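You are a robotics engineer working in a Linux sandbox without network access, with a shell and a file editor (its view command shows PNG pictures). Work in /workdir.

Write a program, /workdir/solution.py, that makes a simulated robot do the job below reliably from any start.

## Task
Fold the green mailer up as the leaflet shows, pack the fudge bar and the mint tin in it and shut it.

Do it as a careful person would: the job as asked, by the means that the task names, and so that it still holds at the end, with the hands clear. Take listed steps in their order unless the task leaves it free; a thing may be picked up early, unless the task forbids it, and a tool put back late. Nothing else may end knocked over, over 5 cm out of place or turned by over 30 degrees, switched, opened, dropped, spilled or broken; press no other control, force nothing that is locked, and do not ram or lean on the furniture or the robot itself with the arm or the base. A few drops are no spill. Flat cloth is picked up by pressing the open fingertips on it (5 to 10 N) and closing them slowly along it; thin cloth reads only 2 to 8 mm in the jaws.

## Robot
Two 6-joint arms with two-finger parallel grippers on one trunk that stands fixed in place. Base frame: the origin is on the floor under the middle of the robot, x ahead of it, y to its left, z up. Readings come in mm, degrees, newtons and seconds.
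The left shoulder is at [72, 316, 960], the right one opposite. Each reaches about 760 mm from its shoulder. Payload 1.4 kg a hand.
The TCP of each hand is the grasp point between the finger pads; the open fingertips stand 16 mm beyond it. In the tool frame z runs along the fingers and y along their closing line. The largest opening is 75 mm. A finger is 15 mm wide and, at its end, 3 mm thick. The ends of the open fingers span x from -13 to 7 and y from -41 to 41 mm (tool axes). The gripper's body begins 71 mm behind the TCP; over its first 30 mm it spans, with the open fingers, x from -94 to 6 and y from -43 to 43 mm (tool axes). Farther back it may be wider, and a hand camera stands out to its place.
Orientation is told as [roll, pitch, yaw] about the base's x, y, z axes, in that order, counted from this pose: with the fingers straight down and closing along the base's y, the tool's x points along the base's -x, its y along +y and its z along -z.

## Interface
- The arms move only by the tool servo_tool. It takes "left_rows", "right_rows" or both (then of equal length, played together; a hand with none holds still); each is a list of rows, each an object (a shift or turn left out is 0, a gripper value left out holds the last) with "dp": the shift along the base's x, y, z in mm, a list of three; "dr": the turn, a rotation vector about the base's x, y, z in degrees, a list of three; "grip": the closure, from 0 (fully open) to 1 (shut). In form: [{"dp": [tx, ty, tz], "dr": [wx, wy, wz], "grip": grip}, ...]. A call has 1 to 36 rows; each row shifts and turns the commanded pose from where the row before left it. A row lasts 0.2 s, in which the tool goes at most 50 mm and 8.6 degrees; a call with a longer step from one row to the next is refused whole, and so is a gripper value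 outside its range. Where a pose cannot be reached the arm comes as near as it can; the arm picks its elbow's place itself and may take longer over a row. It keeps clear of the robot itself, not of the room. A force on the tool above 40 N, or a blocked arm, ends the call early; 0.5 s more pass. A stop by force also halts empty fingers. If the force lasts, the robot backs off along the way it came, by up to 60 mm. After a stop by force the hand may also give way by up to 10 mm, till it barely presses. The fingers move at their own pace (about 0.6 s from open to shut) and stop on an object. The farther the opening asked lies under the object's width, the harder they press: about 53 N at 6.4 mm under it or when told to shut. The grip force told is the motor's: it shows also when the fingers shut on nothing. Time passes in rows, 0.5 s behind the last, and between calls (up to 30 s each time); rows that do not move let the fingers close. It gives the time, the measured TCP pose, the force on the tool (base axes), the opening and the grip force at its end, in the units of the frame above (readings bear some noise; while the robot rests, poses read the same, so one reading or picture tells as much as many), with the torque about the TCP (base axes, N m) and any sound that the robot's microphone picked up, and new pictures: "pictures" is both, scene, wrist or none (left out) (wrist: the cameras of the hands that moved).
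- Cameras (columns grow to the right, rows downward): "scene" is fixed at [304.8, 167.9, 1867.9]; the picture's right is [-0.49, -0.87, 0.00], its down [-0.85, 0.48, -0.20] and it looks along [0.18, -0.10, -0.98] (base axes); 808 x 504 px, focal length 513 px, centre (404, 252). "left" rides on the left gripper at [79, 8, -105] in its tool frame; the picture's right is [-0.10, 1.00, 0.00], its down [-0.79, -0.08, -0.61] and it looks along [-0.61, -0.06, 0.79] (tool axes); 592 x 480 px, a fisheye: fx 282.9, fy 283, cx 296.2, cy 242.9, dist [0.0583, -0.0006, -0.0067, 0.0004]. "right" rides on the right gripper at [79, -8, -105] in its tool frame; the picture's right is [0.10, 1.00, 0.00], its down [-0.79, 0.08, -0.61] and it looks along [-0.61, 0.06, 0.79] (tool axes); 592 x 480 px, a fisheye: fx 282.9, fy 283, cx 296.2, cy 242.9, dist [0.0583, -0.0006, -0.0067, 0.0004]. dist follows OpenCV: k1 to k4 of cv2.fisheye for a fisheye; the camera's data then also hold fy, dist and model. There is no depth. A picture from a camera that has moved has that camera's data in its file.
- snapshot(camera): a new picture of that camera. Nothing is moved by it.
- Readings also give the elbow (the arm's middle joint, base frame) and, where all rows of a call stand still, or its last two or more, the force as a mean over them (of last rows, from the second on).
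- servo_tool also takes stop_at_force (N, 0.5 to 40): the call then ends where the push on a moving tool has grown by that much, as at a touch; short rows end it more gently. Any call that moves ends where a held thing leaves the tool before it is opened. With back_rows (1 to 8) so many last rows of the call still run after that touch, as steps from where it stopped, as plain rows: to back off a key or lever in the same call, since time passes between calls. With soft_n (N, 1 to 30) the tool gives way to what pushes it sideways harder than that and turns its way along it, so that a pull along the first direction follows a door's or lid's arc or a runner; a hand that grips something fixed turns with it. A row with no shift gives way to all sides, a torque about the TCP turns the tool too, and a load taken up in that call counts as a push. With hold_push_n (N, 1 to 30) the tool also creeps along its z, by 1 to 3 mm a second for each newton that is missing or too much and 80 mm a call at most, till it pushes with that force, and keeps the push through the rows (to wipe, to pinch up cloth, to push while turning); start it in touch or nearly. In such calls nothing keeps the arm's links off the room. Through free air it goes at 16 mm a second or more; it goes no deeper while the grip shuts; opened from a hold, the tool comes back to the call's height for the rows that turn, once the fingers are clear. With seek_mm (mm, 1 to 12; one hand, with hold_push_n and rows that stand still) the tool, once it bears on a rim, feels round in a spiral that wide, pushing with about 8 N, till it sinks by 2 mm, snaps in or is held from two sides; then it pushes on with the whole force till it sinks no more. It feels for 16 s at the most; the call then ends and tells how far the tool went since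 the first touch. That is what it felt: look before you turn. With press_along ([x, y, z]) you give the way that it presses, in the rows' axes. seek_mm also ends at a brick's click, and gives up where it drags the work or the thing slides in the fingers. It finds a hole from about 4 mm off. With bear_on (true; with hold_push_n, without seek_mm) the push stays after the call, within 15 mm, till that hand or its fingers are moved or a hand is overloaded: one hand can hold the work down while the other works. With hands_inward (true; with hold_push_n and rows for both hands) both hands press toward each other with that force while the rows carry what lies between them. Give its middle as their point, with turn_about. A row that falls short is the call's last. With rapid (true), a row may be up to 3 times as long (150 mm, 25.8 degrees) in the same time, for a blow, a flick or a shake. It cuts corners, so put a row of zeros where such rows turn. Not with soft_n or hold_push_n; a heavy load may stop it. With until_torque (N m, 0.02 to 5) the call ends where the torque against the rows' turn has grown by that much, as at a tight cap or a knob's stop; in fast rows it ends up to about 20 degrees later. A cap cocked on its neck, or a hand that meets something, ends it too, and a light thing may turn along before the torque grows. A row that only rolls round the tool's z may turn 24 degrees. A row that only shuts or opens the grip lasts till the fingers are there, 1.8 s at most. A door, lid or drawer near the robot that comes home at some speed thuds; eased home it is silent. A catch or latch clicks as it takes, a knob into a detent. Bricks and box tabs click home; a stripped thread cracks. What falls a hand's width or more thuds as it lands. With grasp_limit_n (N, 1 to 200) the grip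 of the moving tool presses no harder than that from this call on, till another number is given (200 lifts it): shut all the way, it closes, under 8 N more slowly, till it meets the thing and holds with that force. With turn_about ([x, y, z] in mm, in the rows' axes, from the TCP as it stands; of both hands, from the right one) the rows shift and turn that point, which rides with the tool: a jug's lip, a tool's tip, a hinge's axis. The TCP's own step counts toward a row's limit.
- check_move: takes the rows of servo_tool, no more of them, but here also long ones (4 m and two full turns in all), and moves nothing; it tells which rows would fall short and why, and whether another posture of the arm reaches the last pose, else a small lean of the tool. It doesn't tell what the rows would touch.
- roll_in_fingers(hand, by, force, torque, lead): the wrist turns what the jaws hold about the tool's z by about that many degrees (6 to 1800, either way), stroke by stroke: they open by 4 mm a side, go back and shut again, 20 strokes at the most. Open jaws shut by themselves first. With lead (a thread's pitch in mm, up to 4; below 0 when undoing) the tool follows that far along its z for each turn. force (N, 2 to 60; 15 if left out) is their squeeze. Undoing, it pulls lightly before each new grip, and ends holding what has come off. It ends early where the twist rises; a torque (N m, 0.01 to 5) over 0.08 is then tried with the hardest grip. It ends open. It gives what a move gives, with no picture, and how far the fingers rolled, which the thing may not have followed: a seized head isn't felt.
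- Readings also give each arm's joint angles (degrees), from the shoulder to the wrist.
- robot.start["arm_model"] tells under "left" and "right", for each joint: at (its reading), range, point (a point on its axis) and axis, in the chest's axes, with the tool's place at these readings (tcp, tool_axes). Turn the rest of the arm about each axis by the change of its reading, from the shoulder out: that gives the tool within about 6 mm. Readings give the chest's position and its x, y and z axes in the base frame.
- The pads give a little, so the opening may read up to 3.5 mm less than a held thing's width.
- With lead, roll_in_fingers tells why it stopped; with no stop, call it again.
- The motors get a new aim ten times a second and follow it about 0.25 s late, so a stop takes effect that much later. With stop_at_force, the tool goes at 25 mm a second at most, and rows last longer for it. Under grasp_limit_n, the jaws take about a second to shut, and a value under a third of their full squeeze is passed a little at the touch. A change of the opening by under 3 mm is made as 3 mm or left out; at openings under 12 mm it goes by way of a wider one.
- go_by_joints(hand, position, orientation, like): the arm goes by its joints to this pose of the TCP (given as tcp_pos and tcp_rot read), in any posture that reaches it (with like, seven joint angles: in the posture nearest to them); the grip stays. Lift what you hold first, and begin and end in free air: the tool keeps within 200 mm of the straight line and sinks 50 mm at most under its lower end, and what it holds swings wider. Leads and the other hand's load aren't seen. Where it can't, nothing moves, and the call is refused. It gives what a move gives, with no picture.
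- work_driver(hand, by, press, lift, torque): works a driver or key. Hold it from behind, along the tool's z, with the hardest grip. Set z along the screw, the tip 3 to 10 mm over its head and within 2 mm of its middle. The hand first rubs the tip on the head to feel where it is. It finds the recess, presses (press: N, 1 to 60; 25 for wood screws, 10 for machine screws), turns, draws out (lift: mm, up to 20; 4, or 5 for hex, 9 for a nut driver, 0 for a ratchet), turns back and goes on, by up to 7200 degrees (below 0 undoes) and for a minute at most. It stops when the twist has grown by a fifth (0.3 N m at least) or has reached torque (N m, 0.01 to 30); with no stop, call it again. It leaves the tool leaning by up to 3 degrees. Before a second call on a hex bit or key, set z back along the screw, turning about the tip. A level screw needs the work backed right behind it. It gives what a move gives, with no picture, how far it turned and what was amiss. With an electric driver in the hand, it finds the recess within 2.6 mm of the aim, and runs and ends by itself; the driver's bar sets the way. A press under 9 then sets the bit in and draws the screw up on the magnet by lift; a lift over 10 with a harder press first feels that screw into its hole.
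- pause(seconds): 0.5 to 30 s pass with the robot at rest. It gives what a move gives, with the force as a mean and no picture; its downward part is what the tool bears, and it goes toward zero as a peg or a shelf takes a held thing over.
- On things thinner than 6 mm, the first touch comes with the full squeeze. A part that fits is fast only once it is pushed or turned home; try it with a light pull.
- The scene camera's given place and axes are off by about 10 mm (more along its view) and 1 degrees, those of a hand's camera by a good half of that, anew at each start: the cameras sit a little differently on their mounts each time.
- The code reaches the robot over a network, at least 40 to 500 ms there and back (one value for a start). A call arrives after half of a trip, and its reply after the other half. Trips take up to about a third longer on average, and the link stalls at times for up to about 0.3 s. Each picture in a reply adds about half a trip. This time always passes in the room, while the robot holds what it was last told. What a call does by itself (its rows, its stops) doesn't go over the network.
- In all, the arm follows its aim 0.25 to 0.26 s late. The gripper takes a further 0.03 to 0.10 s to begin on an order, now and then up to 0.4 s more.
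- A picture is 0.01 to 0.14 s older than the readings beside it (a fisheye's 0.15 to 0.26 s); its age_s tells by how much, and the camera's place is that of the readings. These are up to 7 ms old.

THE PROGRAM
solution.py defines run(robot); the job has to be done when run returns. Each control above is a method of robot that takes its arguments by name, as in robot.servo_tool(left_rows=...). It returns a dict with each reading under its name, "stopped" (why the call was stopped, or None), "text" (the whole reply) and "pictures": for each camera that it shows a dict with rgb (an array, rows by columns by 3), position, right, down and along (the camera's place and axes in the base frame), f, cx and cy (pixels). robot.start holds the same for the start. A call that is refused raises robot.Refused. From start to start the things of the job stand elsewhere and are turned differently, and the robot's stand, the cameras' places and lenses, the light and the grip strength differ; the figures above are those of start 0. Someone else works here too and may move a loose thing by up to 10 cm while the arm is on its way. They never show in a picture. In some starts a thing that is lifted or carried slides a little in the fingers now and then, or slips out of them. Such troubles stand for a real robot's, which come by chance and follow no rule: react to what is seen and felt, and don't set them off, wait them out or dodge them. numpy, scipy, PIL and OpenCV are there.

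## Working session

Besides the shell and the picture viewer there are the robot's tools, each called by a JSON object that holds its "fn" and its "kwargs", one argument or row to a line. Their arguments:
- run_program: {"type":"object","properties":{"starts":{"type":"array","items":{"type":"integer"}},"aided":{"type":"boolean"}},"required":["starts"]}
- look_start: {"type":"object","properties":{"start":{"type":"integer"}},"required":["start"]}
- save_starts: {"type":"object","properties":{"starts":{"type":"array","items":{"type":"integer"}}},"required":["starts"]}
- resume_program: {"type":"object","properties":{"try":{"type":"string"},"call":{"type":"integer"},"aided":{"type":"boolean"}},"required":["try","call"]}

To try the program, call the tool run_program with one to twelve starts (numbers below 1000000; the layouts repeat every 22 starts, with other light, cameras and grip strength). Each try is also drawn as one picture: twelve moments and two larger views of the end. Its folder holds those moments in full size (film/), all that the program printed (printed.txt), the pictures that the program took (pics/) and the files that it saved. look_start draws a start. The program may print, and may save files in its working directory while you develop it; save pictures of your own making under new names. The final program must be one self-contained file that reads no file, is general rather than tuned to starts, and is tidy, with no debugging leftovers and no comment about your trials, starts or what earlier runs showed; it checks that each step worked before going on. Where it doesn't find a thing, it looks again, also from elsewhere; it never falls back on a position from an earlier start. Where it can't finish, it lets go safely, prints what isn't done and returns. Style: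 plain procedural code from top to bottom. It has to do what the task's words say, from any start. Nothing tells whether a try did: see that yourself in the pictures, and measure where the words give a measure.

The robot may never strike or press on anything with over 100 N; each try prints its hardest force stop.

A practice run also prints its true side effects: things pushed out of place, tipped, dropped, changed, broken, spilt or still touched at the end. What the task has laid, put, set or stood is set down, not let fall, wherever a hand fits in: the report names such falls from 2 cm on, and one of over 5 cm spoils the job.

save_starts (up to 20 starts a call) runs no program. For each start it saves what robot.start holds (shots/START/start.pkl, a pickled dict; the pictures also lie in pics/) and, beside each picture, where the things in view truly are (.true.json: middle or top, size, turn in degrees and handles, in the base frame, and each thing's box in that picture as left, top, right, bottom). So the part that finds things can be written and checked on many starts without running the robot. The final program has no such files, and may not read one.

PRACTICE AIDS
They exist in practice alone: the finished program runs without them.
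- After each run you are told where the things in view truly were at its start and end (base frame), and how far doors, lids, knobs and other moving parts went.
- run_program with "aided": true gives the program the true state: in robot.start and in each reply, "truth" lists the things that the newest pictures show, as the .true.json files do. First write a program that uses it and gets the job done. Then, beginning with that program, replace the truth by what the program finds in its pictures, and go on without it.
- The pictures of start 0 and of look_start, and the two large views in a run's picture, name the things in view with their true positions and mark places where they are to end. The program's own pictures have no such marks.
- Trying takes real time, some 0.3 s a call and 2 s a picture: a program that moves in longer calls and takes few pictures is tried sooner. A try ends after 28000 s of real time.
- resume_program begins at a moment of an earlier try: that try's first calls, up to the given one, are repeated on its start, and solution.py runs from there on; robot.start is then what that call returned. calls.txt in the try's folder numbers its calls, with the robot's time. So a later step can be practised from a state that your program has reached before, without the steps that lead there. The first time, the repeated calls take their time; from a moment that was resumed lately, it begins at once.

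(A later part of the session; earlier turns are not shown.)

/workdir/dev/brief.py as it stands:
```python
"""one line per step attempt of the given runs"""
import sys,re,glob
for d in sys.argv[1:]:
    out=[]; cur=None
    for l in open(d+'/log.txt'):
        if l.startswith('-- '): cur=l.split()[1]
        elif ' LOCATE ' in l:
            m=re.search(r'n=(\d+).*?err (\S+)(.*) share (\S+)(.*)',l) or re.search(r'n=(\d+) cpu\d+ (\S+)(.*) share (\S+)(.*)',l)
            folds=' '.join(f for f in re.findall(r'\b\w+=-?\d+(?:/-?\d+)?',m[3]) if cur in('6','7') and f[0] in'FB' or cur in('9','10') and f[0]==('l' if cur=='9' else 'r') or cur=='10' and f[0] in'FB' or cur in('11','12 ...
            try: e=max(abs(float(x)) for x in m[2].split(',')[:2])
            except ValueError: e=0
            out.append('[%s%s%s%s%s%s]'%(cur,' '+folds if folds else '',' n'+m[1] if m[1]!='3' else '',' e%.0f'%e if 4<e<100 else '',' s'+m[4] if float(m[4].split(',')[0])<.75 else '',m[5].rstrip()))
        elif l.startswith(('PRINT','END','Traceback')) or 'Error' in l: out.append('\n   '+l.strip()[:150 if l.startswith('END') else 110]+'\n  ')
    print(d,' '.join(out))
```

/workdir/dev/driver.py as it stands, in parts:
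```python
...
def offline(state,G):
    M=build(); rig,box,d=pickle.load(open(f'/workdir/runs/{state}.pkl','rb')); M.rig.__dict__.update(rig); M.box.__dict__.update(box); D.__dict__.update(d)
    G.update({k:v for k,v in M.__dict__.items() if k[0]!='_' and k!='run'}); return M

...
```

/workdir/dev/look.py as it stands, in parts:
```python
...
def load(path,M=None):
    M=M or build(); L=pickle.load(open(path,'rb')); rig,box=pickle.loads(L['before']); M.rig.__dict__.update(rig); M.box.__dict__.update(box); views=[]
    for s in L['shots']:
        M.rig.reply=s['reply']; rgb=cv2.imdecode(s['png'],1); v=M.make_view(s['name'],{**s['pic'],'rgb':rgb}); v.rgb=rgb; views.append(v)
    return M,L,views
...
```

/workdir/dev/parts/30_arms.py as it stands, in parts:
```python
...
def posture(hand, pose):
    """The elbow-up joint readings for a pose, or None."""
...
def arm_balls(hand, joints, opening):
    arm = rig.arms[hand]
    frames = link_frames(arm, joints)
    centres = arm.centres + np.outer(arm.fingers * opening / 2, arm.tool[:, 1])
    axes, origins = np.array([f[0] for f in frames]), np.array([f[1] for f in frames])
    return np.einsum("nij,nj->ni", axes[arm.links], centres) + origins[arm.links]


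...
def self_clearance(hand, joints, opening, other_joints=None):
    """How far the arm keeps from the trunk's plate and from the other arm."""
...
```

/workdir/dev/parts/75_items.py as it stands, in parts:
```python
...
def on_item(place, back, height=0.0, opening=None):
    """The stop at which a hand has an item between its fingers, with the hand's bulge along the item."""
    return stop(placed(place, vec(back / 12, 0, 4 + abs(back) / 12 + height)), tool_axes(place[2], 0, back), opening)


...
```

{"fn": "run_program", "kwargs": {
  "starts": [25,26,30,32,33,35],
  "aided": true
}}

```text
start 25: the program ran to its end; ended at 1156 s after 564 calls; force stops 0; side effects: none; picture: runs/080_start25/film.png
truly, at the start (base frame, mm): green mailer middle [312.0, 99.0, 741.0], turned -96.0 degrees; fudge bar middle [442.0, 396.0, 749.0], turned -150.0 degrees; green mailer inside top [316.0, 98.0, 743.0], turned -96.0 degrees; mint tin middle [320.0, -225.0, 749.0], turned -97.0 degrees; green mailer right outer wall middle [298.0, -26.0, 741.0], turned to -0.0 degrees (shut 90.0, open 0.0); green mailer right wall top middle [294.0, -60.0, 741.0], turned to 0.0 degrees (shut 90.0, open 0.0); green mailer right front ear middle [213.0, -6.0, 741.0], turned to -0.0 degrees (shut 90.0, open 0.0); green mailer right inner wall middle [290.0, -94.0, 741.0], turned to 0.0 degrees (shut 90.0, open 0.0); green mailer right back ear middle [385.0, -25.0, 741.0], turned to 0.0 degrees (shut 90.0, open 0.0); green mailer front wall middle [225.0, 108.0, 741.0], turned to 0.0 degrees (shut 90.0, open 0.0); green mailer back wall middle [400.0, 89.0, 741.0], turned to -0.0 degrees (shut 90.0, open 0.0); green mailer right lid wing middle [474.0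, -25.0, 741.0], turned to 0.0 degrees (shut 90.0, open 0.0); green mailer lid middle [485.0, 79.0, 741.0], turned to -0.0 degrees (shut 90.0, open 0.0); green mailer left front ear middle [239.0, 222.0, 741.0], turned to -0.0 degrees (shut 90.0, open 0.0); green mailer left outer wall middle [326.0, 223.0, 741.0], turned to -0.0 degrees (shut 90.0, open 0.0); green mailer left back ear middle [411.0, 203.0, 741.0], turned to 0.0 degrees (shut 90.0, open 0.0)
truly, at the end (base frame, mm): green mailer left wall top middle [363.0, 111.0, 805.0], turned to 88.6 degrees (shut 90.0, open 0.0); green mailer left outer wall middle [363.0, 114.0, 773.0], turned to 89.6 degrees (shut 90.0, open 0.0); chocolate mousse middle [250.0, -550.0, 769.0], turned -90.0 degrees; green mailer left inner wall middle [362.0, 107.0, 774.0], turned to 90.7 degrees (shut 90.0, open 0.0); green mailer left lid wing middle [363.0, 98.0, 779.0], turned to 101.4 degrees (shut 90.0, open 0.0); green mailer right wall top middle [354.0, -69.0, 805.0], turned to 90.2 degrees (shut 90.0, open 0.0); green mailer right outer wall middle [353.0, -73.0, 773.0], turned to 89.6 degrees (shut 90.0, open 0.0); green mailer right inner wall middle [354.0, -66.0, 773.0], turned to 89.1 degrees (shut 90.0, open 0.0); green mailer right lid wing middle [355.0, -58.0, 779.0], turned to 99.3 degrees (shut 90.0, open 0.0); green mailer lid middle [358.0, 21.0, 802.0], turned to 91.3 degrees (shut 90.0, open 0.0); pistachio mousse middle [250.0, -625.0, 769.0], turned -90.0 degrees; green mailer front wall middle [301.0, 23.0, 773.0], turned to 89.2 degrees (shut 90.0, open 0.0); green mailer tuck flap middle [304.0, 23.0, 772.0], turned to 88.3 degrees (shut 90.0, open 0.0); green mailer back wall middle [414.0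, 18.0, 773.0], turned to 91.1 degrees (shut 90.0, open 0.0); red napkin middle [441.0, -650.0, 762.0], its own corners [[364.0, -672.0, 745.0], [434.0, -744.0, 741.0], [516.0, -736.0, 772.0], [359.0, -535.0, 744.0]], 18% lying open; raspberry mousse middle [250.0, -700.0, 769.0], turned -90.0 degrees
truly, parts that move: green mailer right outer wall turns from 90 (shut) to 0 (open) degrees: -0 at the start, -0 to 90.4 on the way, 89.6 at the end; green mailer right wall top turns from 90 (shut) to 0 (open) degrees: 0 at the start, 0 to 92.2 on the way, 90.2 at the end; green mailer right front ear turns from 90 (shut) to 0 (open) degrees: -0 at the start, -11.7 to 161.5 on the way, 89.5 at the end; green mailer right inner wall turns from 90 (shut) to 0 (open) degrees: 0 at the start, 0 to 108 on the way, 89.1 at the end; green mailer right back ear turns from 90 (shut) to 0 (open) degrees: 0 at the start, -44 to 162.3 on the way, 89.5 at the end; green mailer front wall turns from 90 (shut) to 0 (open) degrees: 0 at the start, -0.6 to 140.6 on the way, 89.2 at the end; green mailer back wall turns from 90 (shut) to 0 (open) degrees: -0 at the start, -0 to 152.5 on the way, 91.1 at the end; green mailer right lid wing turns from 90 (shut) to 0 (open) degrees: 0 at the start, 0 to 172 on the way, 99.3 at the end
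While shutting the lid: the tuck has slipped from under the finger.
While shutting the lid: the tuck has slipped from under the finger.
The mailer is folded, packed and shut.

start 26: the program ran to its end; ended at 900 s after 447 calls; force stops 0; side effects: none; picture: runs/080_start26/film.png
truly, at the start (base frame, mm): green mailer middle [424.0, 114.0, 741.0], turned 94.0 degrees; fudge bar middle [496.0, 361.0, 749.0], turned 72.0 degrees; green mailer inside top [420.0, 114.0, 743.0], turned 94.0 degrees; mint tin middle [425.0, -365.0, 749.0], turned 31.0 degrees; green mailer left back ear middle [346.0, -7.0, 741.0], turned to 0.0 degrees (shut 90.0, open 0.0); green mailer left lid wing middle [257.0, -3.0, 741.0], turned to 0.0 degrees (shut 90.0, open 0.0); green mailer left inner wall middle [438.0, -79.0, 741.0], turned to 0.0 degrees (shut 90.0, open 0.0); green mailer left wall top middle [435.0, -45.0, 741.0], turned to 0.0 degrees (shut 90.0, open 0.0); green mailer left outer wall middle [433.0, -10.0, 741.0], turned to -0.0 degrees (shut 90.0, open 0.0); green mailer back wall middle [336.0, 108.0, 741.0], turned to -0.0 degrees (shut 90.0, open 0.0); green mailer lid middle [250.0, 102.0, 741.0], turned to -0.0 degrees (shut 90.0, open 0.0); green mailer left front ear middle [518.0, 6.0, 741.0], turned to -0.0 degrees (shut 90.0, open 0.0); green mailer tuck flap middle [167.0, 95.0, 741.0], turned to -0.0 degrees (shut 90.0, open 0.0); green mailer front wall middle [511.0, 121.0, 741.0], turned to 0.0 degrees (shut 90.0, open 0.0); green mailer right lid wing middle [241.0, 207.0, 741.0], turned to 0.0 degrees (shut 90.0, open 0.0); green mailer right back ear middle [329.0, 223.0, 741.0], turned to 0.0 degrees (shut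 90.0, open 0.0)
truly, at the end (base frame, mm): green mailer middle [395.0, 2.0, 741.0], turned -90.0 degrees; green mailer right wall top middle [395.0, -88.0, 805.0], turned to 88.1 degrees (shut 90.0, open 0.0); green mailer left wall top middle [395.0, 92.0, 804.0], turned to 90.6 degrees (shut 90.0, open 0.0); green mailer right outer wall middle [395.0, -92.0, 773.0], turned to 89.6 degrees (shut 90.0, open 0.0); green mailer left outer wall middle [395.0, 95.0, 773.0], turned to 89.6 degrees (shut 90.0, open 0.0); green mailer right inner wall middle [395.0, -84.0, 774.0], turned to 91.3 degrees (shut 90.0, open 0.0); green mailer left inner wall middle [395.0, 88.0, 773.0], turned to 88.7 degrees (shut 90.0, open 0.0); green mailer right lid wing middle [396.0, -76.0, 779.0], turned to 99.0 degrees (shut 90.0, open 0.0); green mailer left lid wing middle [396.0, 81.0, 779.0], turned to 98.5 degrees (shut 90.0, open 0.0); chocolate mousse middle [300.0, -650.0, 769.0], turned -90.0 degrees; green mailer front wall middle [338.0, 2.0, 773.0], turned to 89.2 degrees (shut 90.0, open 0.0); green mailer lid middle [395.0, 2.0, 802.0], turned to 91.2 degrees (shut 90.0, open 0.0); green mailer tuck flap middle [341.0, 2.0, 772.0], turned to 88.4 degrees (shut 90.0, open 0.0); green mailer back wall middle [451.0, 2.0, 773.0], turned to 91.2 degrees (shut 90.0, open 0.0); pistachio mousse middle [300.0, -725.0, 769.0], turned -90.0 degrees
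truly, parts that move: green mailer left back ear turns from 90 (shut) to 0 (open) degrees: 0 at the start, -33.2 to 150.3 on the way, 89.5 at the end; green mailer left lid wing turns from 90 (shut) to 0 (open) degrees: 0 at the start, 0 to 172 on the way, 98.5 at the end; green mailer left inner wall turns from 90 (shut) to 0 (open) degrees: 0 at the start, 0 to 110.2 on the way, 88.7 at the end; green mailer left wall top turns from 90 (shut) to 0 (open) degrees: 0 at the start, 0 to 95.3 on the way, 90.6 at the end; green mailer left outer wall turns from 90 (shut) to 0 (open) degrees: -0 at the start, -0 to 90.4 on the way, 89.6 at the end; green mailer back wall turns from 90 (shut) to 0 (open) degrees: -0 at the start, -0 to 149.6 on the way, 91.2 at the end; green mailer lid turns from 90 (shut) to 0 (open) degrees: -0 at the start, -30.1 to 91.2 on the way, 91.2 at the end; green mailer left front ear turns from 90 (shut) to 0 (open) degrees: -0 at the start, -7.8 to 167.2 on the way, 89.5 at the end
The mailer is folded, packed and shut.

start 30: the program ran to its end; ended at 831 s after 423 calls; force stops 0; side effects: none; picture: runs/080_start30/film.png
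truly, at the start (base frame, mm): green mailer middle [483.0, -111.0, 741.0], turned -1.0 degrees; fudge bar middle [448.0, 249.0, 749.0], turned -77.0 degrees; green mailer inside top [483.0, -107.0, 743.0], turned -1.0 degrees; mint tin middle [318.0, -384.0, 749.0], turned -94.0 degrees; green mailer left front ear middle [367.0, -196.0, 741.0], turned to -0.0 degrees (shut 90.0, open 0.0); green mailer left wall top middle [323.0, -108.0, 741.0], turned to 0.0 degrees (shut 90.0, open 0.0); green mailer left inner wall middle [289.0, -108.0, 741.0], turned to 0.0 degrees (shut 90.0, open 0.0); green mailer left outer wall middle [358.0, -109.0, 741.0], turned to -0.0 degrees (shut 90.0, open 0.0); green mailer front wall middle [482.0, -199.0, 741.0], turned to 0.0 degrees (shut 90.0, open 0.0); green mailer left lid wing middle [381.0, 65.0, 741.0], turned to 0.0 degrees (shut 90.0, open 0.0); green mailer left back ear middle [369.0, -23.0, 741.0], turned to 0.0 degrees (shut 90.0, open 0.0); green mailer back wall middle [484.0, -23.0, 741.0], turned to -0.0 degrees (shut 90.0, open 0.0); green mailer lid middle [486.0, 63.0, 741.0], turned to -0.0 degrees (shut 90.0, open 0.0); green mailer right front ear middle [597.0, -199.0, 741.0], turned to -0.0 degrees (shut 90.0, open 0.0); green mailer tuck flap middle [487.0, 146.0, 741.0], turned to -0.0 degrees (shut 90.0, open 0.0); green mailer right outer wall middle [608.0, -113.0, 741.0], turned to -0.0 degrees (shut 90.0, open 0.0)
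truly, at the end (base frame, mm): green mailer left wall top middle [392.0, 91.0, 805.0], turned to 88.5 degrees (shut 90.0, open 0.0); green mailer right wall top middle [393.0, -90.0, 805.0], turned to 88.3 degrees (shut 90.0, open 0.0); green mailer left outer wall middle [392.0, 94.0, 773.0], turned to 89.6 degrees (shut 90.0, open 0.0); green mailer right outer wall middle [393.0, -93.0, 773.0], turned to 89.6 degrees (shut 90.0, open 0.0); green mailer left inner wall middle [392.0, 87.0, 774.0], turned to 90.9 degrees (shut 90.0, open 0.0); green mailer right inner wall middle [393.0, -86.0, 774.0], turned to 91.0 degrees (shut 90.0, open 0.0); green mailer left lid wing middle [393.0, 79.0, 779.0], turned to 98.7 degrees (shut 90.0, open 0.0); green mailer right lid wing middle [394.0, -78.0, 779.0], turned to 98.8 degrees (shut 90.0, open 0.0); green mailer lid middle [393.0, 0.0, 802.0], turned to 91.3 degrees (shut 90.0, open 0.0); green mailer front wall middle [336.0, 0.0, 773.0], turned to 89.2 degrees (shut 90.0, open 0.0); green mailer back wall middle [448.0, 1.0, 773.0], turned to 91.1 degrees (shut 90.0, open 0.0); chocolate mousse middle [300.0, -700.0, 769.0], turned -90.0 degrees
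truly, parts that move: green mailer left front ear turns from 90 (shut) to 0 (open) degrees: -0 at the start, -11.8 to 156.2 on the way, 89.5 at the end; green mailer left wall top turns from 90 (shut) to 0 (open) degrees: 0 at the start, 0 to 89 on the way, 88.5 at the end; green mailer left inner wall turns from 90 (shut) to 0 (open) degrees: 0 at the start, 0 to 108 on the way, 90.9 at the end; green mailer left outer wall turns from 90 (shut) to 0 (open) degrees: -0 at the start, -0 to 90.4 on the way, 89.6 at the end; green mailer front wall turns from 90 (shut) to 0 (open) degrees: 0 at the start, 0 to 140.6 on the way, 89.2 at the end; green mailer left lid wing turns from 90 (shut) to 0 (open) degrees: 0 at the start, 0 to 172 on the way, 98.7 at the end; green mailer left back ear turns from 90 (shut) to 0 (open) degrees: 0 at the start, -37.5 to 163.2 on the way, 89.5 at the end; green mailer back wall turns from 90 (shut) to 0 (open) degrees: -0 at the start, -0 to 150.7 on the way, 91.1 at the end
While putting the mint tin aside: the mint tin is no longer where it was.
The mailer is folded, packed and shut.

start 32: the program ran to its end; ended at 837 s after 430 calls; force stops 0; side effects: none; picture: runs/080_start32/film.png
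truly, at the start (base frame, mm): green mailer middle [371.0, 43.0, 741.0], turned -87.0 degrees; fudge bar middle [411.0, 405.0, 749.0], turned 73.0 degrees; green mailer inside top [375.0, 44.0, 743.0], turned -87.0 degrees; mint tin middle [389.0, -256.0, 749.0], turned -39.0 degrees; green mailer right front ear middle [290.0, -76.0, 741.0], turned to -0.0 degrees (shut 90.0, open 0.0); green mailer right outer wall middle [377.0, -82.0, 741.0], turned to -0.0 degrees (shut 90.0, open 0.0); green mailer right wall top middle [379.0, -116.0, 741.0], turned to 0.0 degrees (shut 90.0, open 0.0); green mailer right inner wall middle [381.0, -151.0, 741.0], turned to 0.0 degrees (shut 90.0, open 0.0); green mailer front wall middle [283.0, 39.0, 741.0], turned to 0.0 degrees (shut 90.0, open 0.0); green mailer right back ear middle [463.0, -67.0, 741.0], turned to 0.0 degrees (shut 90.0, open 0.0); green mailer left front ear middle [278.0, 154.0, 741.0], turned to -0.0 degrees (shut 90.0, open 0.0); green mailer back wall middle [459.0, 48.0, 741.0], turned to -0.0 degrees (shut 90.0, open 0.0); green mailer left outer wall middle [364.0, 168.0, 741.0], turned to -0.0 degrees (shut 90.0, open 0.0); green mailer left wall top middle [362.0, 203.0, 741.0], turned to 0.0 degrees (shut 90.0, open 0.0); green mailer left inner wall middle [360.0, 237.0, 741.0], turned to 0.0 degrees (shut 90.0, open 0.0); green mailer right lid wing middle [551.0, -53.0, 741.0], turned to 0.0 degrees (shut 90.0, open 0.0)
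truly, at the end (base frame, mm): green mailer left wall top middle [413.0, 89.0, 805.0], turned to 88.7 degrees (shut 90.0, open 0.0); green mailer right wall top middle [409.0, -92.0, 805.0], turned to 87.8 degrees (shut 90.0, open 0.0); green mailer left outer wall middle [413.0, 92.0, 773.0], turned to 89.6 degrees (shut 90.0, open 0.0); green mailer left inner wall middle [413.0, 85.0, 774.0], turned to 90.6 degrees (shut 90.0, open 0.0); green mailer right outer wall middle [409.0, -95.0, 773.0], turned to 89.6 degrees (shut 90.0, open 0.0); green mailer left lid wing middle [414.0, 77.0, 779.0], turned to 98.4 degrees (shut 90.0, open 0.0); chocolate mousse middle [300.0, -600.0, 769.0], turned -90.0 degrees; green mailer right inner wall middle [409.0, -88.0, 774.0], turned to 91.6 degrees (shut 90.0, open 0.0); green mailer right lid wing middle [410.0, -80.0, 779.0], turned to 98.1 degrees (shut 90.0, open 0.0); green mailer front wall middle [354.0, 0.0, 773.0], turned to 89.2 degrees (shut 90.0, open 0.0); green mailer lid middle [412.0, -2.0, 802.0], turned to 91.2 degrees (shut 90.0, open 0.0); pistachio mousse middle [300.0, -675.0, 769.0], turned -90.0 degrees; green mailer back wall middle [467.0, -3.0, 773.0], turned to 91.2 degrees (shut 90.0, open 0.0)
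truly, parts that move: green mailer right front ear turns from 90 (shut) to 0 (open) degrees: -0 at the start, -7.2 to 160 on the way, 89.5 at the end; green mailer right outer wall turns from 90 (shut) to 0 (open) degrees: -0 at the start, -0 to 90.4 on the way, 89.6 at the end; green mailer right wall top turns from 90 (shut) to 0 (open) degrees: 0 at the start, -0.1 to 88.9 on the way, 87.8 at the end; green mailer right inner wall turns from 90 (shut) to 0 (open) degrees: 0 at the start, 0 to 111.2 on the way, 91.6 at the end; green mailer front wall turns from 90 (shut) to 0 (open) degrees: 0 at the start, 0 to 138.4 on the way, 89.2 at the end; green mailer right back ear turns from 90 (shut) to 0 (open) degrees: 0 at the start, -38.3 to 155.7 on the way, 89.5 at the end; green mailer left front ear turns from 90 (shut) to 0 (open) degrees: -0 at the start, -7.2 to 164.1 on the way, 89.5 at the end; green mailer back wall turns from 90 (shut) to 0 (open) degrees: -0 at the start, -0 to 150.9 on the way, 91.2 at the end
The mailer is folded, packed and shut.

start 33: the program ran to its end; ended at 703 s after 382 calls; force stops 0; side effects: none; picture: runs/080_start33/film.png
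truly, at the start (base frame, mm): green mailer middle [420.0, -54.0, 741.0], turned -97.0 degrees; fudge bar middle [311.0, 246.0, 749.0], turned 164.0 degrees; green mailer inside top [424.0, -54.0, 743.0], turned -97.0 degrees; mint tin middle [428.0, -488.0, 749.0], turned -123.0 degrees; green mailer right front ear middle [319.0, -157.0, 742.0], turned to 0.0 degrees (shut 90.0, open 0.0); green mailer right wall top middle [400.0, -213.0, 742.0], turned to -0.0 degrees (shut 90.0, open 0.0); green mailer right inner wall middle [395.0, -247.0, 742.0], turned to -0.0 degrees (shut 90.0, open 0.0); green mailer right outer wall middle [404.0, -178.0, 742.0], turned to 0.0 degrees (shut 90.0, open 0.0); green mailer left front ear middle [348.0, 71.0, 741.0], turned to -0.0 degrees (shut 90.0, open 0.0); green mailer front wall middle [333.0, -43.0, 741.0], turned to 0.0 degrees (shut 90.0, open 0.0); green mailer right back ear middle [491.0, -179.0, 741.0], turned to 0.0 degrees (shut 90.0, open 0.0); green mailer left outer wall middle [436.0, 70.0, 741.0], turned to -0.0 degrees (shut 90.0, open 0.0); green mailer left wall top middle [440.0, 105.0, 741.0], turned to -0.0 degrees (shut 90.0, open 0.0); green mailer left inner wall middle [444.0, 139.0, 741.0], turned to -0.0 degrees (shut 90.0, open 0.0); green mailer back wall middle [507.0, -65.0, 741.0], turned to -0.0 degrees (shut 90.0, open 0.0); green mailer right lid wing middle [580.0, -180.0, 742.0], turned to 0.0 degrees (shut 90.0, open 0.0)
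truly, at the end (base frame, mm): green mailer middle [401.0, -1.0, 741.0], turned -91.0 degrees; fudge bar middle [355.0, 437.0, 749.0], turned -180.0 degrees; green mailer inside top [405.0, -1.0, 743.0], turned -91.0 degrees; mint tin middle [428.0, -488.0, 749.0], turned -123.0 degrees; green mailer right lid wing middle [456.0, -107.0, 860.0], turned to 1.3 degrees (shut 90.0, open 0.0); green mailer left lid wing middle [459.0, 104.0, 860.0], turned to 0.1 degrees (shut 90.0, open 0.0); green mailer right wall top middle [400.0, -91.0, 805.0], turned to 88.7 degrees (shut 90.0, open 0.0); green mailer left wall top middle [402.0, 89.0, 805.0], turned to 88.3 degrees (shut 90.0, open 0.0); green mailer right outer wall middle [400.0, -95.0, 773.0], turned to 89.6 degrees (shut 90.0, open 0.0); green mailer left outer wall middle [402.0, 92.0, 773.0], turned to 89.6 degrees (shut 90.0, open 0.0); green mailer right inner wall middle [400.0, -88.0, 774.0], turned to 90.6 degrees (shut 90.0, open 0.0); green mailer left inner wall middle [402.0, 85.0, 774.0], turned to 91.1 degrees (shut 90.0, open 0.0); green mailer left back ear middle [434.0, 89.0, 772.0], turned to 89.5 degrees (shut 90.0, open 0.0); green mailer tuck flap middle [458.0, -2.0, 942.0], turned to 0.3 degrees (shut 90.0, open 0.0); green mailer front wall middle [344.0, -1.0, 773.0], turned to 89.4 degrees (shut 90.0, open 0.0); green mailer lid middle [458.0, -2.0, 859.0], turned to 0.6 degrees (shut 90.0, open 0.0)
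truly, parts that move: green mailer right front ear turns from 90 (shut) to 0 (open) degrees: 0 at the start, -7.7 to 161.4 on the way, 89.5 at the end; green mailer right wall top turns from 90 (shut) to 0 (open) degrees: -0 at the start, -0 to 90.4 on the way, 88.7 at the end; green mailer right inner wall turns from 90 (shut) to 0 (open) degrees: -0 at the start, -0 to 110.8 on the way, 90.6 at the end; green mailer right outer wall turns from 90 (shut) to 0 (open) degrees: 0 at the start, 0 to 90.4 on the way, 89.6 at the end; green mailer left front ear turns from 90 (shut) to 0 (open) degrees: -0 at the start, -7.7 to 162.8 on the way, 89.5 at the end; green mailer front wall turns from 90 (shut) to 0 (open) degrees: 0 at the start, 0 to 138.6 on the way, 89.4 at the end; green mailer right back ear turns from 90 (shut) to 0 (open) degrees: 0 at the start, -28.1 to 149.9 on the way, 89.5 at the end; green mailer left outer wall turns from 90 (shut) to 0 (open) degrees: -0 at the start, -0 to 90.4 on the way, 89.6 at the end
While packing the fudge bar: a move was cut short: stopped in row 4 (left hand): the arm was blocked; the commanded pose is now the measured one.
While packing the fudge bar: a move was cut short: stopped in row 6 (left hand): the arm was blocked; the commanded pose is now the measured one.
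While packing the fudge bar: a move was cut short: stopped in row 8 (left hand): the arm was blocked; the commanded pose is now the measured one.
While packing the fudge bar: a move was cut short: stopped in row 4 (left hand): the arm was blocked; the commanded pose is now the measured one.
While packing the fudge bar: a move was cut short: stopped in row 6 (left hand): the arm was blocked; the commanded pose is now the measured one.
Stopped: packing the fudge bar didn't work. Not done: packing the fudge bar, packing the mint tin, folding the right wing, folding the left wing, folding the tuck, shutting the lid

start 35: the program ran to its end; ended at 830 s after 413 calls; force stops 0; side effects: none; picture: runs/080_start35/film.png
truly, at the start (base frame, mm): green mailer middle [401.0, 46.0, 741.0], turned -73.0 degrees; fudge bar middle [503.0, 413.0, 749.0], turned 114.0 degrees; green mailer inside top [405.0, 47.0, 743.0], turned -73.0 degrees; mint tin middle [412.0, -285.0, 749.0], turned 178.0 degrees; green mailer right front ear middle [351.0, -89.0, 741.0], turned to -0.0 degrees (shut 90.0, open 0.0); green mailer front wall middle [317.0, 21.0, 741.0], turned to 0.0 degrees (shut 90.0, open 0.0); green mailer left front ear middle [285.0, 131.0, 741.0], turned to -0.0 degrees (shut 90.0, open 0.0); green mailer left outer wall middle [365.0, 166.0, 741.0], turned to -0.0 degrees (shut 90.0, open 0.0); green mailer left wall top middle [355.0, 199.0, 741.0], turned to 0.0 degrees (shut 90.0, open 0.0); green mailer right outer wall middle [437.0, -74.0, 741.0], turned to -0.0 degrees (shut 90.0, open 0.0); green mailer left inner wall middle [346.0, 232.0, 741.0], turned to 0.0 degrees (shut 90.0, open 0.0); green mailer right wall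 top middle [446.0, -108.0, 741.0], turned to 0.0 degrees (shut 90.0, open 0.0); green mailer right inner wall middle [456.0, -140.0, 741.0], turned to 0.0 degrees (shut 90.0, open 0.0); green mailer left back ear middle [451.0, 181.0, 741.0], turned to 0.0 degrees (shut 90.0, open 0.0); green mailer back wall middle [486.0, 71.0, 741.0], turned to -0.0 degrees (shut 90.0, open 0.0); green mailer right back ear middle [517.0, -40.0, 741.0], turned to 0.0 degrees (shut 90.0, open 0.0)
truly, at the end (base frame, mm): green mailer middle [400.0, 5.0, 741.0], turned -89.0 degrees; green mailer left wall top middle [399.0, 95.0, 805.0], turned to 79.7 degrees (shut 90.0, open 0.0); green mailer right wall top middle [401.0, -85.0, 805.0], turned to 89.6 degrees (shut 90.0, open 0.0); green mailer right outer wall middle [401.0, -88.0, 773.0], turned to 89.6 degrees (shut 90.0, open 0.0); green mailer left outer wall middle [399.0, 99.0, 773.0], turned to 89.6 degrees (shut 90.0, open 0.0); green mailer left inner wall middle [399.0, 92.0, 775.0], turned to 99.6 degrees (shut 90.0, open 0.0); green mailer right inner wall middle [401.0, -81.0, 774.0], turned to 89.7 degrees (shut 90.0, open 0.0); green mailer right lid wing middle [402.0, -73.0, 779.0], turned to 98.3 degrees (shut 90.0, open 0.0); green mailer lid middle [400.0, 5.0, 802.0], turned to 91.3 degrees (shut 90.0, open 0.0); chocolate mousse middle [350.0, -650.0, 769.0], turned -90.0 degrees; green mailer front wall middle [343.0, 5.0, 773.0], turned to 89.2 degrees (shut 90.0, open 0.0); green mailer tuck flap middle [346.0, 5.0, 772.0], turned to 88.3 degrees (shut 90.0, open 0.0); green mailer back wall middle [456.0, 6.0, 773.0], turned to 91.2 degrees (shut 90.0, open 0.0); pistachio mousse middle [350.0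, -725.0, 769.0], turned -90.0 degrees
truly, parts that move: green mailer right front ear turns from 90 (shut) to 0 (open) degrees: -0 at the start, -8.3 to 162.9 on the way, 89.5 at the end; green mailer front wall turns from 90 (shut) to 0 (open) degrees: 0 at the start, 0 to 138.9 on the way, 89.2 at the end; green mailer left front ear turns from 90 (shut) to 0 (open) degrees: -0 at the start, -8.3 to 165.5 on the way, 89.5 at the end; green mailer left outer wall turns from 90 (shut) to 0 (open) degrees: -0 at the start, -0.4 to 90.4 on the way, 89.6 at the end; green mailer left wall top turns from 90 (shut) to 0 (open) degrees: 0 at the start, -0.1 to 93.1 on the way, 79.7 at the end; green mailer right outer wall turns from 90 (shut) to 0 (open) degrees: -0 at the start, -0 to 90.3 on the way, 89.6 at the end; green mailer left inner wall turns from 90 (shut) to 0 (open) degrees: 0 at the start, -0.1 to 110.6 on the way, 99.6 at the end; green mailer right wall top turns from 90 (shut) to 0 (open) degrees: 0 at the start, 0 to 89.8 on the way, 89.6 at the end
The mailer is folded, packed and shut.
```

```bash
cd /workdir; python3 dev/brief.py runs/080* | grep -v "END\|^ *$"; grep -A12 -m1 "^-- 13" runs/080_start33/log.txt | cut -c1-150; grep -A14 "^-- 18" runs/080_start25/log.txt | sed 's/fudg.*//' | cut -c1-130
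```

```text
runs/080_start25 [None] [0] [1] [2 s0.72] [2 s0.57,0.74] [2 s0.69] [2 s0.69] [2 e5 s0.68] [5 F=25/20 e11 s0.64] [6 F=20/20 B=80/80 n7 e6 s0.55,0.55,0.58,0.58,0.73] [7 F=78/81 B=79/80 n5 s0.56,0.58,0.61] [8 e6 s0.74] [9 lbe=92/88 lfe=87/97 s0.71] [10 F=90/82 B=68/68 rbe=96/93 rfe=92/93 e4 s0.71] [11 ro=94/90 s0.64] [12 lo=91/90 e5 s0.61] [13 s0.62] [14 e4 s0.61] [15 rw=105/100 n5 s0.59,0.59,0.63] [16 lw=100/97 e38 s0.61] [17 L=-0/1 T=68/49 e38 s0.61] 
   PRINT While shutting the lid: the tuck has slipped from under the finger.
   [18 L=3/2 T=73/49 lw=98/97 rw=116/100 n5 e30 s0.59,0.59,0.60] 
   PRINT While shutting the lid: the tuck has slipped from under the finger.
   [18 L=6/2 T=47/49 lw=91/97 rw=105/99 n7 s0.59,0.59,0.60,0.58,0.68] [18 L=-8/-10 T=68/62 lw=86/97 rw=106/99 e8 s0.61] [18 L=-6/-10 T=62/62 lw=101/102 rw=104/99 n7 e7 s0.59,0.60,0.60,0.60,0.71] [18 L=85/91 T=91/88 lw=102/101 rw=105/99 e44 s0.71] 
   PRINT The mailer is folded, packed and shut.
runs/080_start26 [None] [0] [1] [2] [2] [2] [2] [2] [5 F=25/24] [6 F=21/23 B=79/79] [7 F=81/80 B=78/79] [8] [9 lbe=91/86 lfe=92/96] [10 F=85/81 B=66/66 rbe=95/91 rfe=92/88] [11 ro=89/90] [12 lo=86/90] [13] [14] [15 rw=100/99] [16 lw=97/99 e7] [17 L=-8/-11 T=62/63] [18 L=95/91 T=85/88 lw=97/98 rw=100/99] 
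   PRINT The mailer is folded, packed and shut.
runs/080_start30 [None] [0] 
   PRINT While putting the mint tin aside: the mint tin is no longer where it was.
   [1] [1] [2] [5 F=25/22] [6 F=20/22 B=79/78] [7 F=81/81 B=79/78] [8] [9 lbe=98/94 lfe=92/90] [10 F=85/82 B=69/69 rbe=92/89 rfe=92/97] [11 ro=91/90] [12 lo=88/90] [13] [14] [15 rw=101/99] [16 lw=99/99] [17 L=-8/-9 T=62/62] [18 L=86/91 T=92/88 lw=99/99 rw=101/99] 
   PRINT The mailer is folded, packed and shut.
runs/080_start32 [None] [1] [2] [2] [2] [2] [5 F=25/20] [6 F=20/20 B=78/79] [7 F=80/80 B=78/79] [8] [9 lbe=94/90 lfe=92/94] [10 F=95/80 B=68/68 rbe=92/89 rfe=92/92] [11 ro=91/90] [12 lo=85/90 e4] [13 e4] [14] [15 rw=101/98 e4] [16 lw=103/99 e4] [17 L=-9/-10 T=64/63] [18 L=87/91 T=86/88 lw=103/98 rw=101/98] 
   PRINT The mailer is folded, packed and shut.
runs/080_start33 [None] [0] [2] [2] [2] [2] [5 F=25/22] [6 F=22/22 B=75/79] [7 F=75/80 B=77/79] [8] [9 lbe=92/88 lfe=92/94] [10 F=95/81 B=69/69 rbe=95/86 rfe=92/93] [11 ro=98/90] [12 lo=89/90] 
   PRINT While packing the fudge bar: a move was cut short: stopped in row 4 (left hand): the arm was blocked; th
   [13] 
   PRINT While packing the fudge bar: a move was cut short: stopped in row 6 (left hand): the arm was blocked; th
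   [13] 
   PRINT While packing the fudge bar: a move was cut short: stopped in row 8 (left hand): the arm was blocked; th
   [13] 
   PRINT While packing the fudge bar: a move was cut short: stopped in row 4 (left hand): the arm was blocked; th
   [13] 
   PRINT While packing the fudge bar: a move was cut short: stopped in row 6 (left hand): the arm was blocked; th
   [13] 
   PRINT Stopped: packing the fudge bar didn't work. Not done: packing the fudge bar, packing the mint tin, foldi
runs/080_start35 [None] [1] [2] [2] [2] [5 F=25/22] [6 F=21/22 B=78/79] [7 F=81/80 B=78/79] [8] [9 lbe=91/89 lfe=92/95] [10 F=85/81 B=66/66 rbe=95/91 rfe=92/94] [11 ro=91/90] [12 lo=86/90] [13] [14] [15 rw=100/98] [16 lw=101/99] [17 L=-8/-9 T=64/62] [18 L=87/91 T=86/88 lw=101/99 rw=100/98] 
   PRINT The mailer is folded, packed and shut.
-- 13 packing the fudge bar
325 carry:1478 l @-438,-47,58 e2,4,1 F2,2,1 w69.9/0  the left forearm leant on something, up to 4 N
326 PREGRASP fudge bar 346,441,0 was 352,440,0 true 354,437,-180
327 carry:1484 l @-442,-39,44 e-1,18,37 F1,0,0 w69.9/0 stopped in row 4 (left hand): the arm was blocked; the commanded pose is now the the left forea
PRINT While packing the fudge bar: a move was cut short: stopped in row 4 (left hand): the arm was blocked; the commanded pose is now the measured one
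328 draw_back:500 r @328,-105,258 e1,0,-1 F-1,-1,-1 w0.0/46  stops so far: 1
329 draw_back:500 l @-435,-67,71 e5,16,-78 F1,-0,0 w69.9/0 stopped in row 6 (left hand): the arm was blocked; the commanded pose is now the the left f
332 withdraw:520 r @328,-105,194 e-3,0,4 F-1,2,2 w0.0/46  stops so far: 2
333 withdraw:520 l @-330,-112,192 e-1,3,2 F-0,-4,-3 w49.2/0  stops so far: 2
336 LOCATE n=3 cpu1 400,-1,-91 err 2.9,0.6,0.7 L=1/1 fudg 356,443,-1 err 1.9,6.1,-0.4 mint 424,-489,57 err 3.4,-1.0,0.0 share 0.93 
337 carry:1478 l @-437,-36,60 e6,11,4 F3,1,1 w69.9/0  the left forearm leant on something, up to 9 N stops so far: 2
338 PREGRASP fudge bar 345,442,-0 was 356,443,-1 true 354,437,-180
339 carry:1484 l @-442,-37,28 e-1,21,21 F3,-2,1 w69.9/0 stopped in row 6 (left hand): the arm was blocked; the commanded pose is now the the left fore
-- 18 shutting the lid
437 shut_lid:1672 r @7,71,217 e2,4,2 F0,-1,0 w62.6/0 
438 shut_lid:1673 r @6,61,189 e1,6,-0 F-0,7,-0 w62.6/0 
439 shut_lid:1674 r @4,55,187 e-1,9,1 F-1,8,2 w62.6/0 L=5 
440 shut_lid:1674 r @4,47,184 e-2,14,5 F-1,3,4 w62.6/0 B=91 L=8 
441 shut_lid:1674 r @9,37,164 e3,14,-6 F-1,3,2 w61.9/1 box374,5,-92 L=6 
442 shut_lid:1674 r @8,35,161 e5,17,-6 F0,4,1 w62.2/1 
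443 shut_lid:1674 r @8,36,157 e6,20,-1 F1,2,4 w62.2/1 box373,5,-92 mint376,-26,178,3,0 
444 shut_lid:1676 r @7,42,159 e2,23,11 F2,-3,11 w57.5/23 box373,6,-92 L=2 T=53 
445 shut_lid:1677 r @6,44,160 e1,25,12 F3,-2,9 w57.1/10 box372,7,-92 
446 shut_lid:1680 r @6,32,150 e1,13,2 F2,-2,9 w74.8/0 L=5 T=72 
447 shut_lid:1681 r @3,38,221 e-2,1,-7 F-1,-0,-1 w75.1/0 box370,7,-92 L=2 T=49 
PRINT While shutting the lid: the tuck has slipped from under the finger.
448 draw_back:500 r @65,46,297 e-2,1,-2 F0,-1,-1 w75.1/0 
450 withdraw:520 r @336,-82,190 e-2,-0,-0 F2,4,1 w42.5/0 
```

```bash
cd /workdir && cat dev/parts/75_items.py dev/parts/57_table.py; ls runs/080_start33/film
```

```text
# ---------------------------------------------------------------- the fudge bar and the mint tin

SQUEEZE = {"fudge bar": 5, "mint tin": 10}
PACKING_TILT = 35
PARKING_TILTS = (-15, 0, 18, 35, 48)


def on_item(place, back, height=0.0, opening=None):
    """The stop at which a hand has an item between its fingers, with the hand's bulge along the item."""
    return stop(placed(place, vec(back / 12, 0, 4 + abs(back) / 12 + height)), tool_axes(place[2], 0, back), opening)


def plan_carry(place, way, backs):
    """The hand, the turn and the tilt with which an item at `place` can be carried along the way, or None."""
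    options = []
    for hand in HANDS:
        for back in backs:
            for turn in (0, 180):
                start = place + vec(0, 0, turn)
                stops = [on_item(start, back, 50, 70), on_item(start, back)]
                stops += [on_item(point, back, height) for point, height in [(start, 16)] + way]
                options.append((min(elbow_room(hand, stops), 50) - abs(back - 25) / 10, hand, turn, back))
    room, *choice = max(options)
    return choice if room > 8 else None


def carry(name, way, backs):
    """Pick an item up, and set it down at the end of the way, a list of (place, height)."""
    choice = plan_carry(rig.items[name], way, backs)
    if choice is None:
        raise Failed(f"no hand can take the {name}")
    hand, turn, back = choice
    start = rig.items[name] + vec(0, 0, turn)
    travel(hand, on_item(start, back, 50, 70), hold=0.4)
    seen = fit_item(name, take_views(hand))
    change = None if seen is None else vec(*(seen - start)[:2], wrap(2 * (seen[2] - start[2])) / 2)
    if change is None or np.linalg.norm(change) > 16:
        raise Failed(f"the {name} is no longer where it was")
    start = start + change
    move(hand, [on_item(start, back, 30), on_item(start, back)], 60, hold=0.2)
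    set_opening(hand, 0, 2, grasp_limit_n=SQUEEZE[name])
    if not 42 < width_now(hand) < 54:
        raise Failed(f"the {hand} hand hasn't got the {name}")
    goal, floor = way[-1]
    move(hand, [on_item(place, back, height) for place, height in [(start, 16)] + way[:-1]], 130, 40)
    move(hand, [on_item(goal, back, floor + 14)], 70, hold=0.2)
    move(hand, [stop(*on_item(goal, back, floor)[:3], (0, 0, -2))], 30, hold=0.2)
    set_opening(hand, 55)
    move(hand, [on_item(goal, back, way[-2][1] + 20)], 80)
    rig.items[name] = goal


def room_beside_work(name, place):
    """How far an item at this place keeps from where the blank and the low parts of the hands will move."""
    points, xs = item_points(name, place)[:, :2], sorted([sideways_place()[0], facing_place()[0]])
    way = np.vstack([mailer_points(step, box.folds)[::3, :2] for step in way_between(box.place, sideways_place(), 8)])
    from_hands = np.maximum(np.abs(points[:, 1]) - 362, np.maximum(xs[0] - 60 - points[:, 0], points[:, 0] - xs[1] - 130))
    return min(least_distance(points, np.full(len(points), 15), way, 0), from_hands.min())


def parking_place(name):
    """The place toward the end of the table, on the item's side, that is most out of the way."""
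    table, place = rig.table, rig.items[name]
    side, end = (1, table.left) if place[1] > 0 else (-1, -table.right)
    spots = [vec(x + max(350, table.near + 62), side * min(y, end - 32), 0) for y in (440, 500) for x in (0, 60, 120)]
    spots.sort(key=lambda spot: -(min(room_beside_work(name, spot), 25) // 5))
    return next((spot for spot in spots if plan_carry(place, [(spot, 0)], PARKING_TILTS)), spots[0])


def is_aside(name):
    place = rig.items[name]
    if room_beside_work(name, place) > 0 and plan_carry(place, [(vec(400, np.sign(place[1]) * 170, 0), 16)], [PACKING_TILT]):
        return True
    return np.linalg.norm((parking_place(name) - place)[:2]) < 18 and abs(sin(place[2])) < 0.2


def put_aside(name):
    spot = parking_place(name)
    carry(name, [(spot, 16), (spot, 0)], PARKING_TILTS)


def pack(name):
    """Lay an item on the mailer's floor, beside the other one if that is in already.  An item that no hand can take
    in the grip needed for that is laid within easy reach instead."""
    def across_box(place):
        return ((place - box.place) @ yawed(box.place[2]))[0]

    side, floor = np.sign(across_box(rig.items[name])), CARD
    beside = vec(*on_box(side * 165, 4, 0)[:2], box.place[2] + 90)
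    for other, place in rig.items.items():
        if other != name and in_mailer(place):
            side = -np.sign(across_box(place))
            if min(-side * across_box(point) for point in item_points(other, place)) < -4:
                floor += ITEMS[other][2]
    goal = vec(*on_box(side * 31.5, 4, 0)[:2], beside[2])
    way = [(beside, 16), (beside, 82), (goal, 82), (goal, floor)]
    if plan_carry(rig.items[name], way, [PACKING_TILT]):
        carry(name, way, [PACKING_TILT])
    else:
        handy = vec(*on_box(side * 260, 4, 0)[:2], beside[2])
        carry(name, [(handy, 16), (handy, 0)], PARKING_TILTS)


def map_table(views):
    """Find the table's near edge and ends, and the foot of the leaflet that stands at its back."""
    xs, ys = np.arange(120, 850, 5), np.arange(-750, 751, 5)
    grid = np.stack([*np.meshgrid(xs, ys, indexing="ij"), np.zeros((len(xs), len(ys)))], axis=-1)
    votes = np.zeros((2, len(xs), len(ys)))
    for view in views:
        pixels, sight = project(view, grid), grid - view.camera[0]
        weight = sample(view.clear, pixels) * (sight[..., 2] / np.linalg.norm(sight, axis=-1)) ** 4
        votes += weight * [sample(view.colour["table"], pixels) > 1, sample(view.colour["mailer"], pixels) < 1]
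    wood = votes[0] > 0.3 * votes[1] + 1e-3
    wood = cv2.morphologyEx(wood.astype(np.uint8), cv2.MORPH_OPEN, np.ones((5, 5))) > 0
    middle = np.abs(ys) < 450
    near = np.percentile(xs[wood[:, middle].argmax(axis=0)], 35)
    strip = wood[(xs > near + 20) & (xs < near + 220)].mean(axis=0) > 0.4
    behind = xs > near + 370
    blank = np.zeros(wood.shape, np.uint8)
    for rim, _, _ in mailer_faces(box.place, box.folds):
        cv2.fillPoly(blank, [((rim[:, 1::-1] - (ys[0], xs[0])) / 5).round().astype(np.int32)], 1)
    solid = ~wood & (cv2.dilate(blank, np.ones((5, 5))) == 0)
    solid = cv2.morphologyEx(solid.astype(np.uint8), cv2.MORPH_OPEN, np.ones((5, 25))) > 0
    rows = np.flatnonzero(behind & solid[:, np.abs(ys) < 380].any(axis=1))
    far = xs[rows[0]] if len(rows) else near + 430
    rig.table = SimpleNamespace(near=near, far=far, right=ys[strip].min(), left=ys[strip].max())
    rig.fixtures = np.mgrid[far:far + 1, -450:451:25, 20:321:25].reshape(3, -1).T.astype(float)



00_0s.png
01_45s.png
02_74s.png
03_116s.png
04_155s.png
05_235s.png
06_316s.png
07_442s.png
08_492s.png
09_607s.png
10_655s.png
11_703s.png
```

```bash
cd /workdir && grep -l "leant" runs/0[5-8]*/log.txt; grep -h "leant" runs/0[5-8]*/log.txt | cut -c1-200 | head -5; python3 - <<'EOF'
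import sys; sys.path.insert(0,'dev')
import driver,pickle,numpy as np,cv2
M=driver.offline('080_start33/s13',globals())
print(rig.table)
for h in (50,0):
    p=on_item(vec(352,440,0),35,h,70); j=posture('left',p); print(j, self_clearance('left',j,70))
    b=arm_balls('left',j+rig.arms['left'].offsets,70); print(np.round(b[-20:-6]).tolist())
L=pickle.load(open('runs/080_start33/looks/0326.pkl','rb')); s=L['shots'][0]; print({k:v for k,v in s['reply'].items() if 'left' in k})
a=cv2.imread('runs/080_start33/film/10_655s.png'); b=cv2.imdecode(s['png'],1); print(a.shape)
cv2.imwrite('/tmp/a.png',np.hstack([a[:480],b]))
EOF
```

```text
runs/063_start11/log.txt
runs/080_start33/log.txt
52 carry:1446 l @-484,-128,5 e1,-1,1 F-0,-1,1 w46.6/9 fudg359,437,180,0,1  the left forearm leant on something, up to 6 N
54 carry:1493 l @-482,-131,38 e0,-2,-2 F1,1,-2 w54.8/0  the left forearm leant on something, up to 8 N
325 carry:1478 l @-438,-47,58 e2,4,1 F2,2,1 w69.9/0  the left forearm leant on something, up to 4 N
327 carry:1484 l @-442,-39,44 e-1,18,37 F1,0,0 w69.9/0 stopped in row 4 (left hand): the arm was blocked; the commanded pose is now the the left forearm leant on something, up to 13 N stops so far: 1
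329 draw_back:500 l @-435,-67,71 e5,16,-78 F1,-0,0 w69.9/0 stopped in row 6 (left hand): the arm was blocked; the commanded pose is now the the left forearm leant on something, up to 10 N stops so far
namespace(near=np.float64(230.0), far=np.int64(690), right=np.int64(-640), left=np.int64(490))
[-30.5   8.9 142.4  -3.3  73.7 -29.1] 36.333604230867365
[[314.0, 453.0, 247.0], [334.0, 465.0, 261.0], [260.0, 409.0, 292.0], [250.0, 426.0, 292.0], [175.0, 369.0, 486.0], [186.0, 376.0, 458.0], [198.0, 383.0, 430.0], [209.0, 390.0, 403.0], [221.0, 397.0, 375.0], [232.0, 404.0, 347.0], [244.0, 411.0, 320.0], [255.0, 418.0, 292.0], [77.0, 310.0, 220.0], [82.0, 313.0, 257.0]]
[-30.5  20.8 145.1 -17.8  73.8 -29.1] 36.40256775132963
[[314.0, 453.0, 197.0], [334.0, 465.0, 211.0], [260.0, 409.0, 242.0], [250.0, 426.0, 242.0], [219.0, 396.0, 453.0], [224.0, 399.0, 423.0], [229.0, 402.0, 393.0], [235.0, 405.0, 363.0], [240.0, 408.0, 332.0], [245.0, 411.0, 302.0], [250.0, 415.0, 272.0], [255.0, 418.0, 242.0], [77.0, 310.0, 220.0], [89.0, 317.0, 255.0]]
{'left_tcp_pos': [357.0, 439.9, 812.3], 'left_tcp_rot': [3.9, -35.7, -4.8], 'left_wrist_force': [2.2, -1.7, 1.2], 'left_mean force': [1.55, -0.66, 1.29], 'left_moment': [0.0, 0.0, 0.05], 'left_width': 69.9, 'left_finger_force': 0.1, 'left_joint angles': [-29.6, 8.7, 0.0, 142.5, -3.9, 74.2, -28.5], 'left_elbow': [111.8, 330.1, 1221.0], "left joints allow a turn about the tool's z of": [90.0, -150.0], 'the left forearm leant on something, up to 4 N': ''}
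(400, 640, 3)Traceback (most recent call last):
  File "<stdin>", line 10, in <module>
    return _nx.concatenate(arrs, 1, dtype=dtype, casting=casting)
           ~~~~~~~~~~~~~~~^^^^^^^^^^^^^^^^^^^^^^^^^^^^^^^^^^^^^^^
ValueError: all the input array dimensions except for the concatenation axis must match exactly, but along dimension 0, the array at index 0 has size 400 and the array at index 1 has size 480
```

View /tmp/a.png

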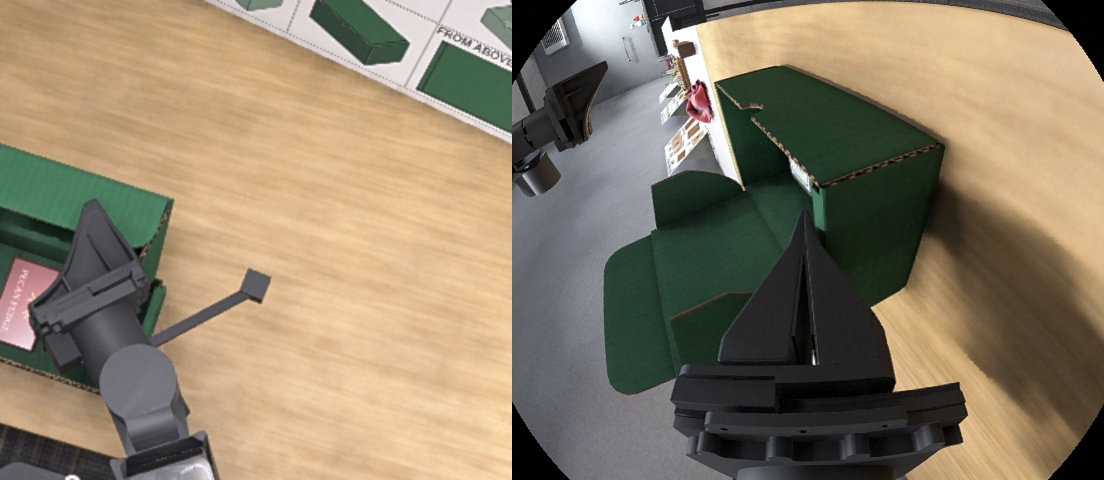

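```bash
cd /workdir && python3 - <<'EOF'
import pickle,numpy as np,cv2
L=pickle.load(open('runs/080_start33/looks/0336.pkl','rb')); 
a=cv2.imdecode(L['shots'][0]['png'],1); b=cv2.imdecode(L['shots'][2]['png'],1)
cv2.imwrite('/tmp/a.png',np.hstack([a[:480],b]))
EOF
```

```text
(no output)
```

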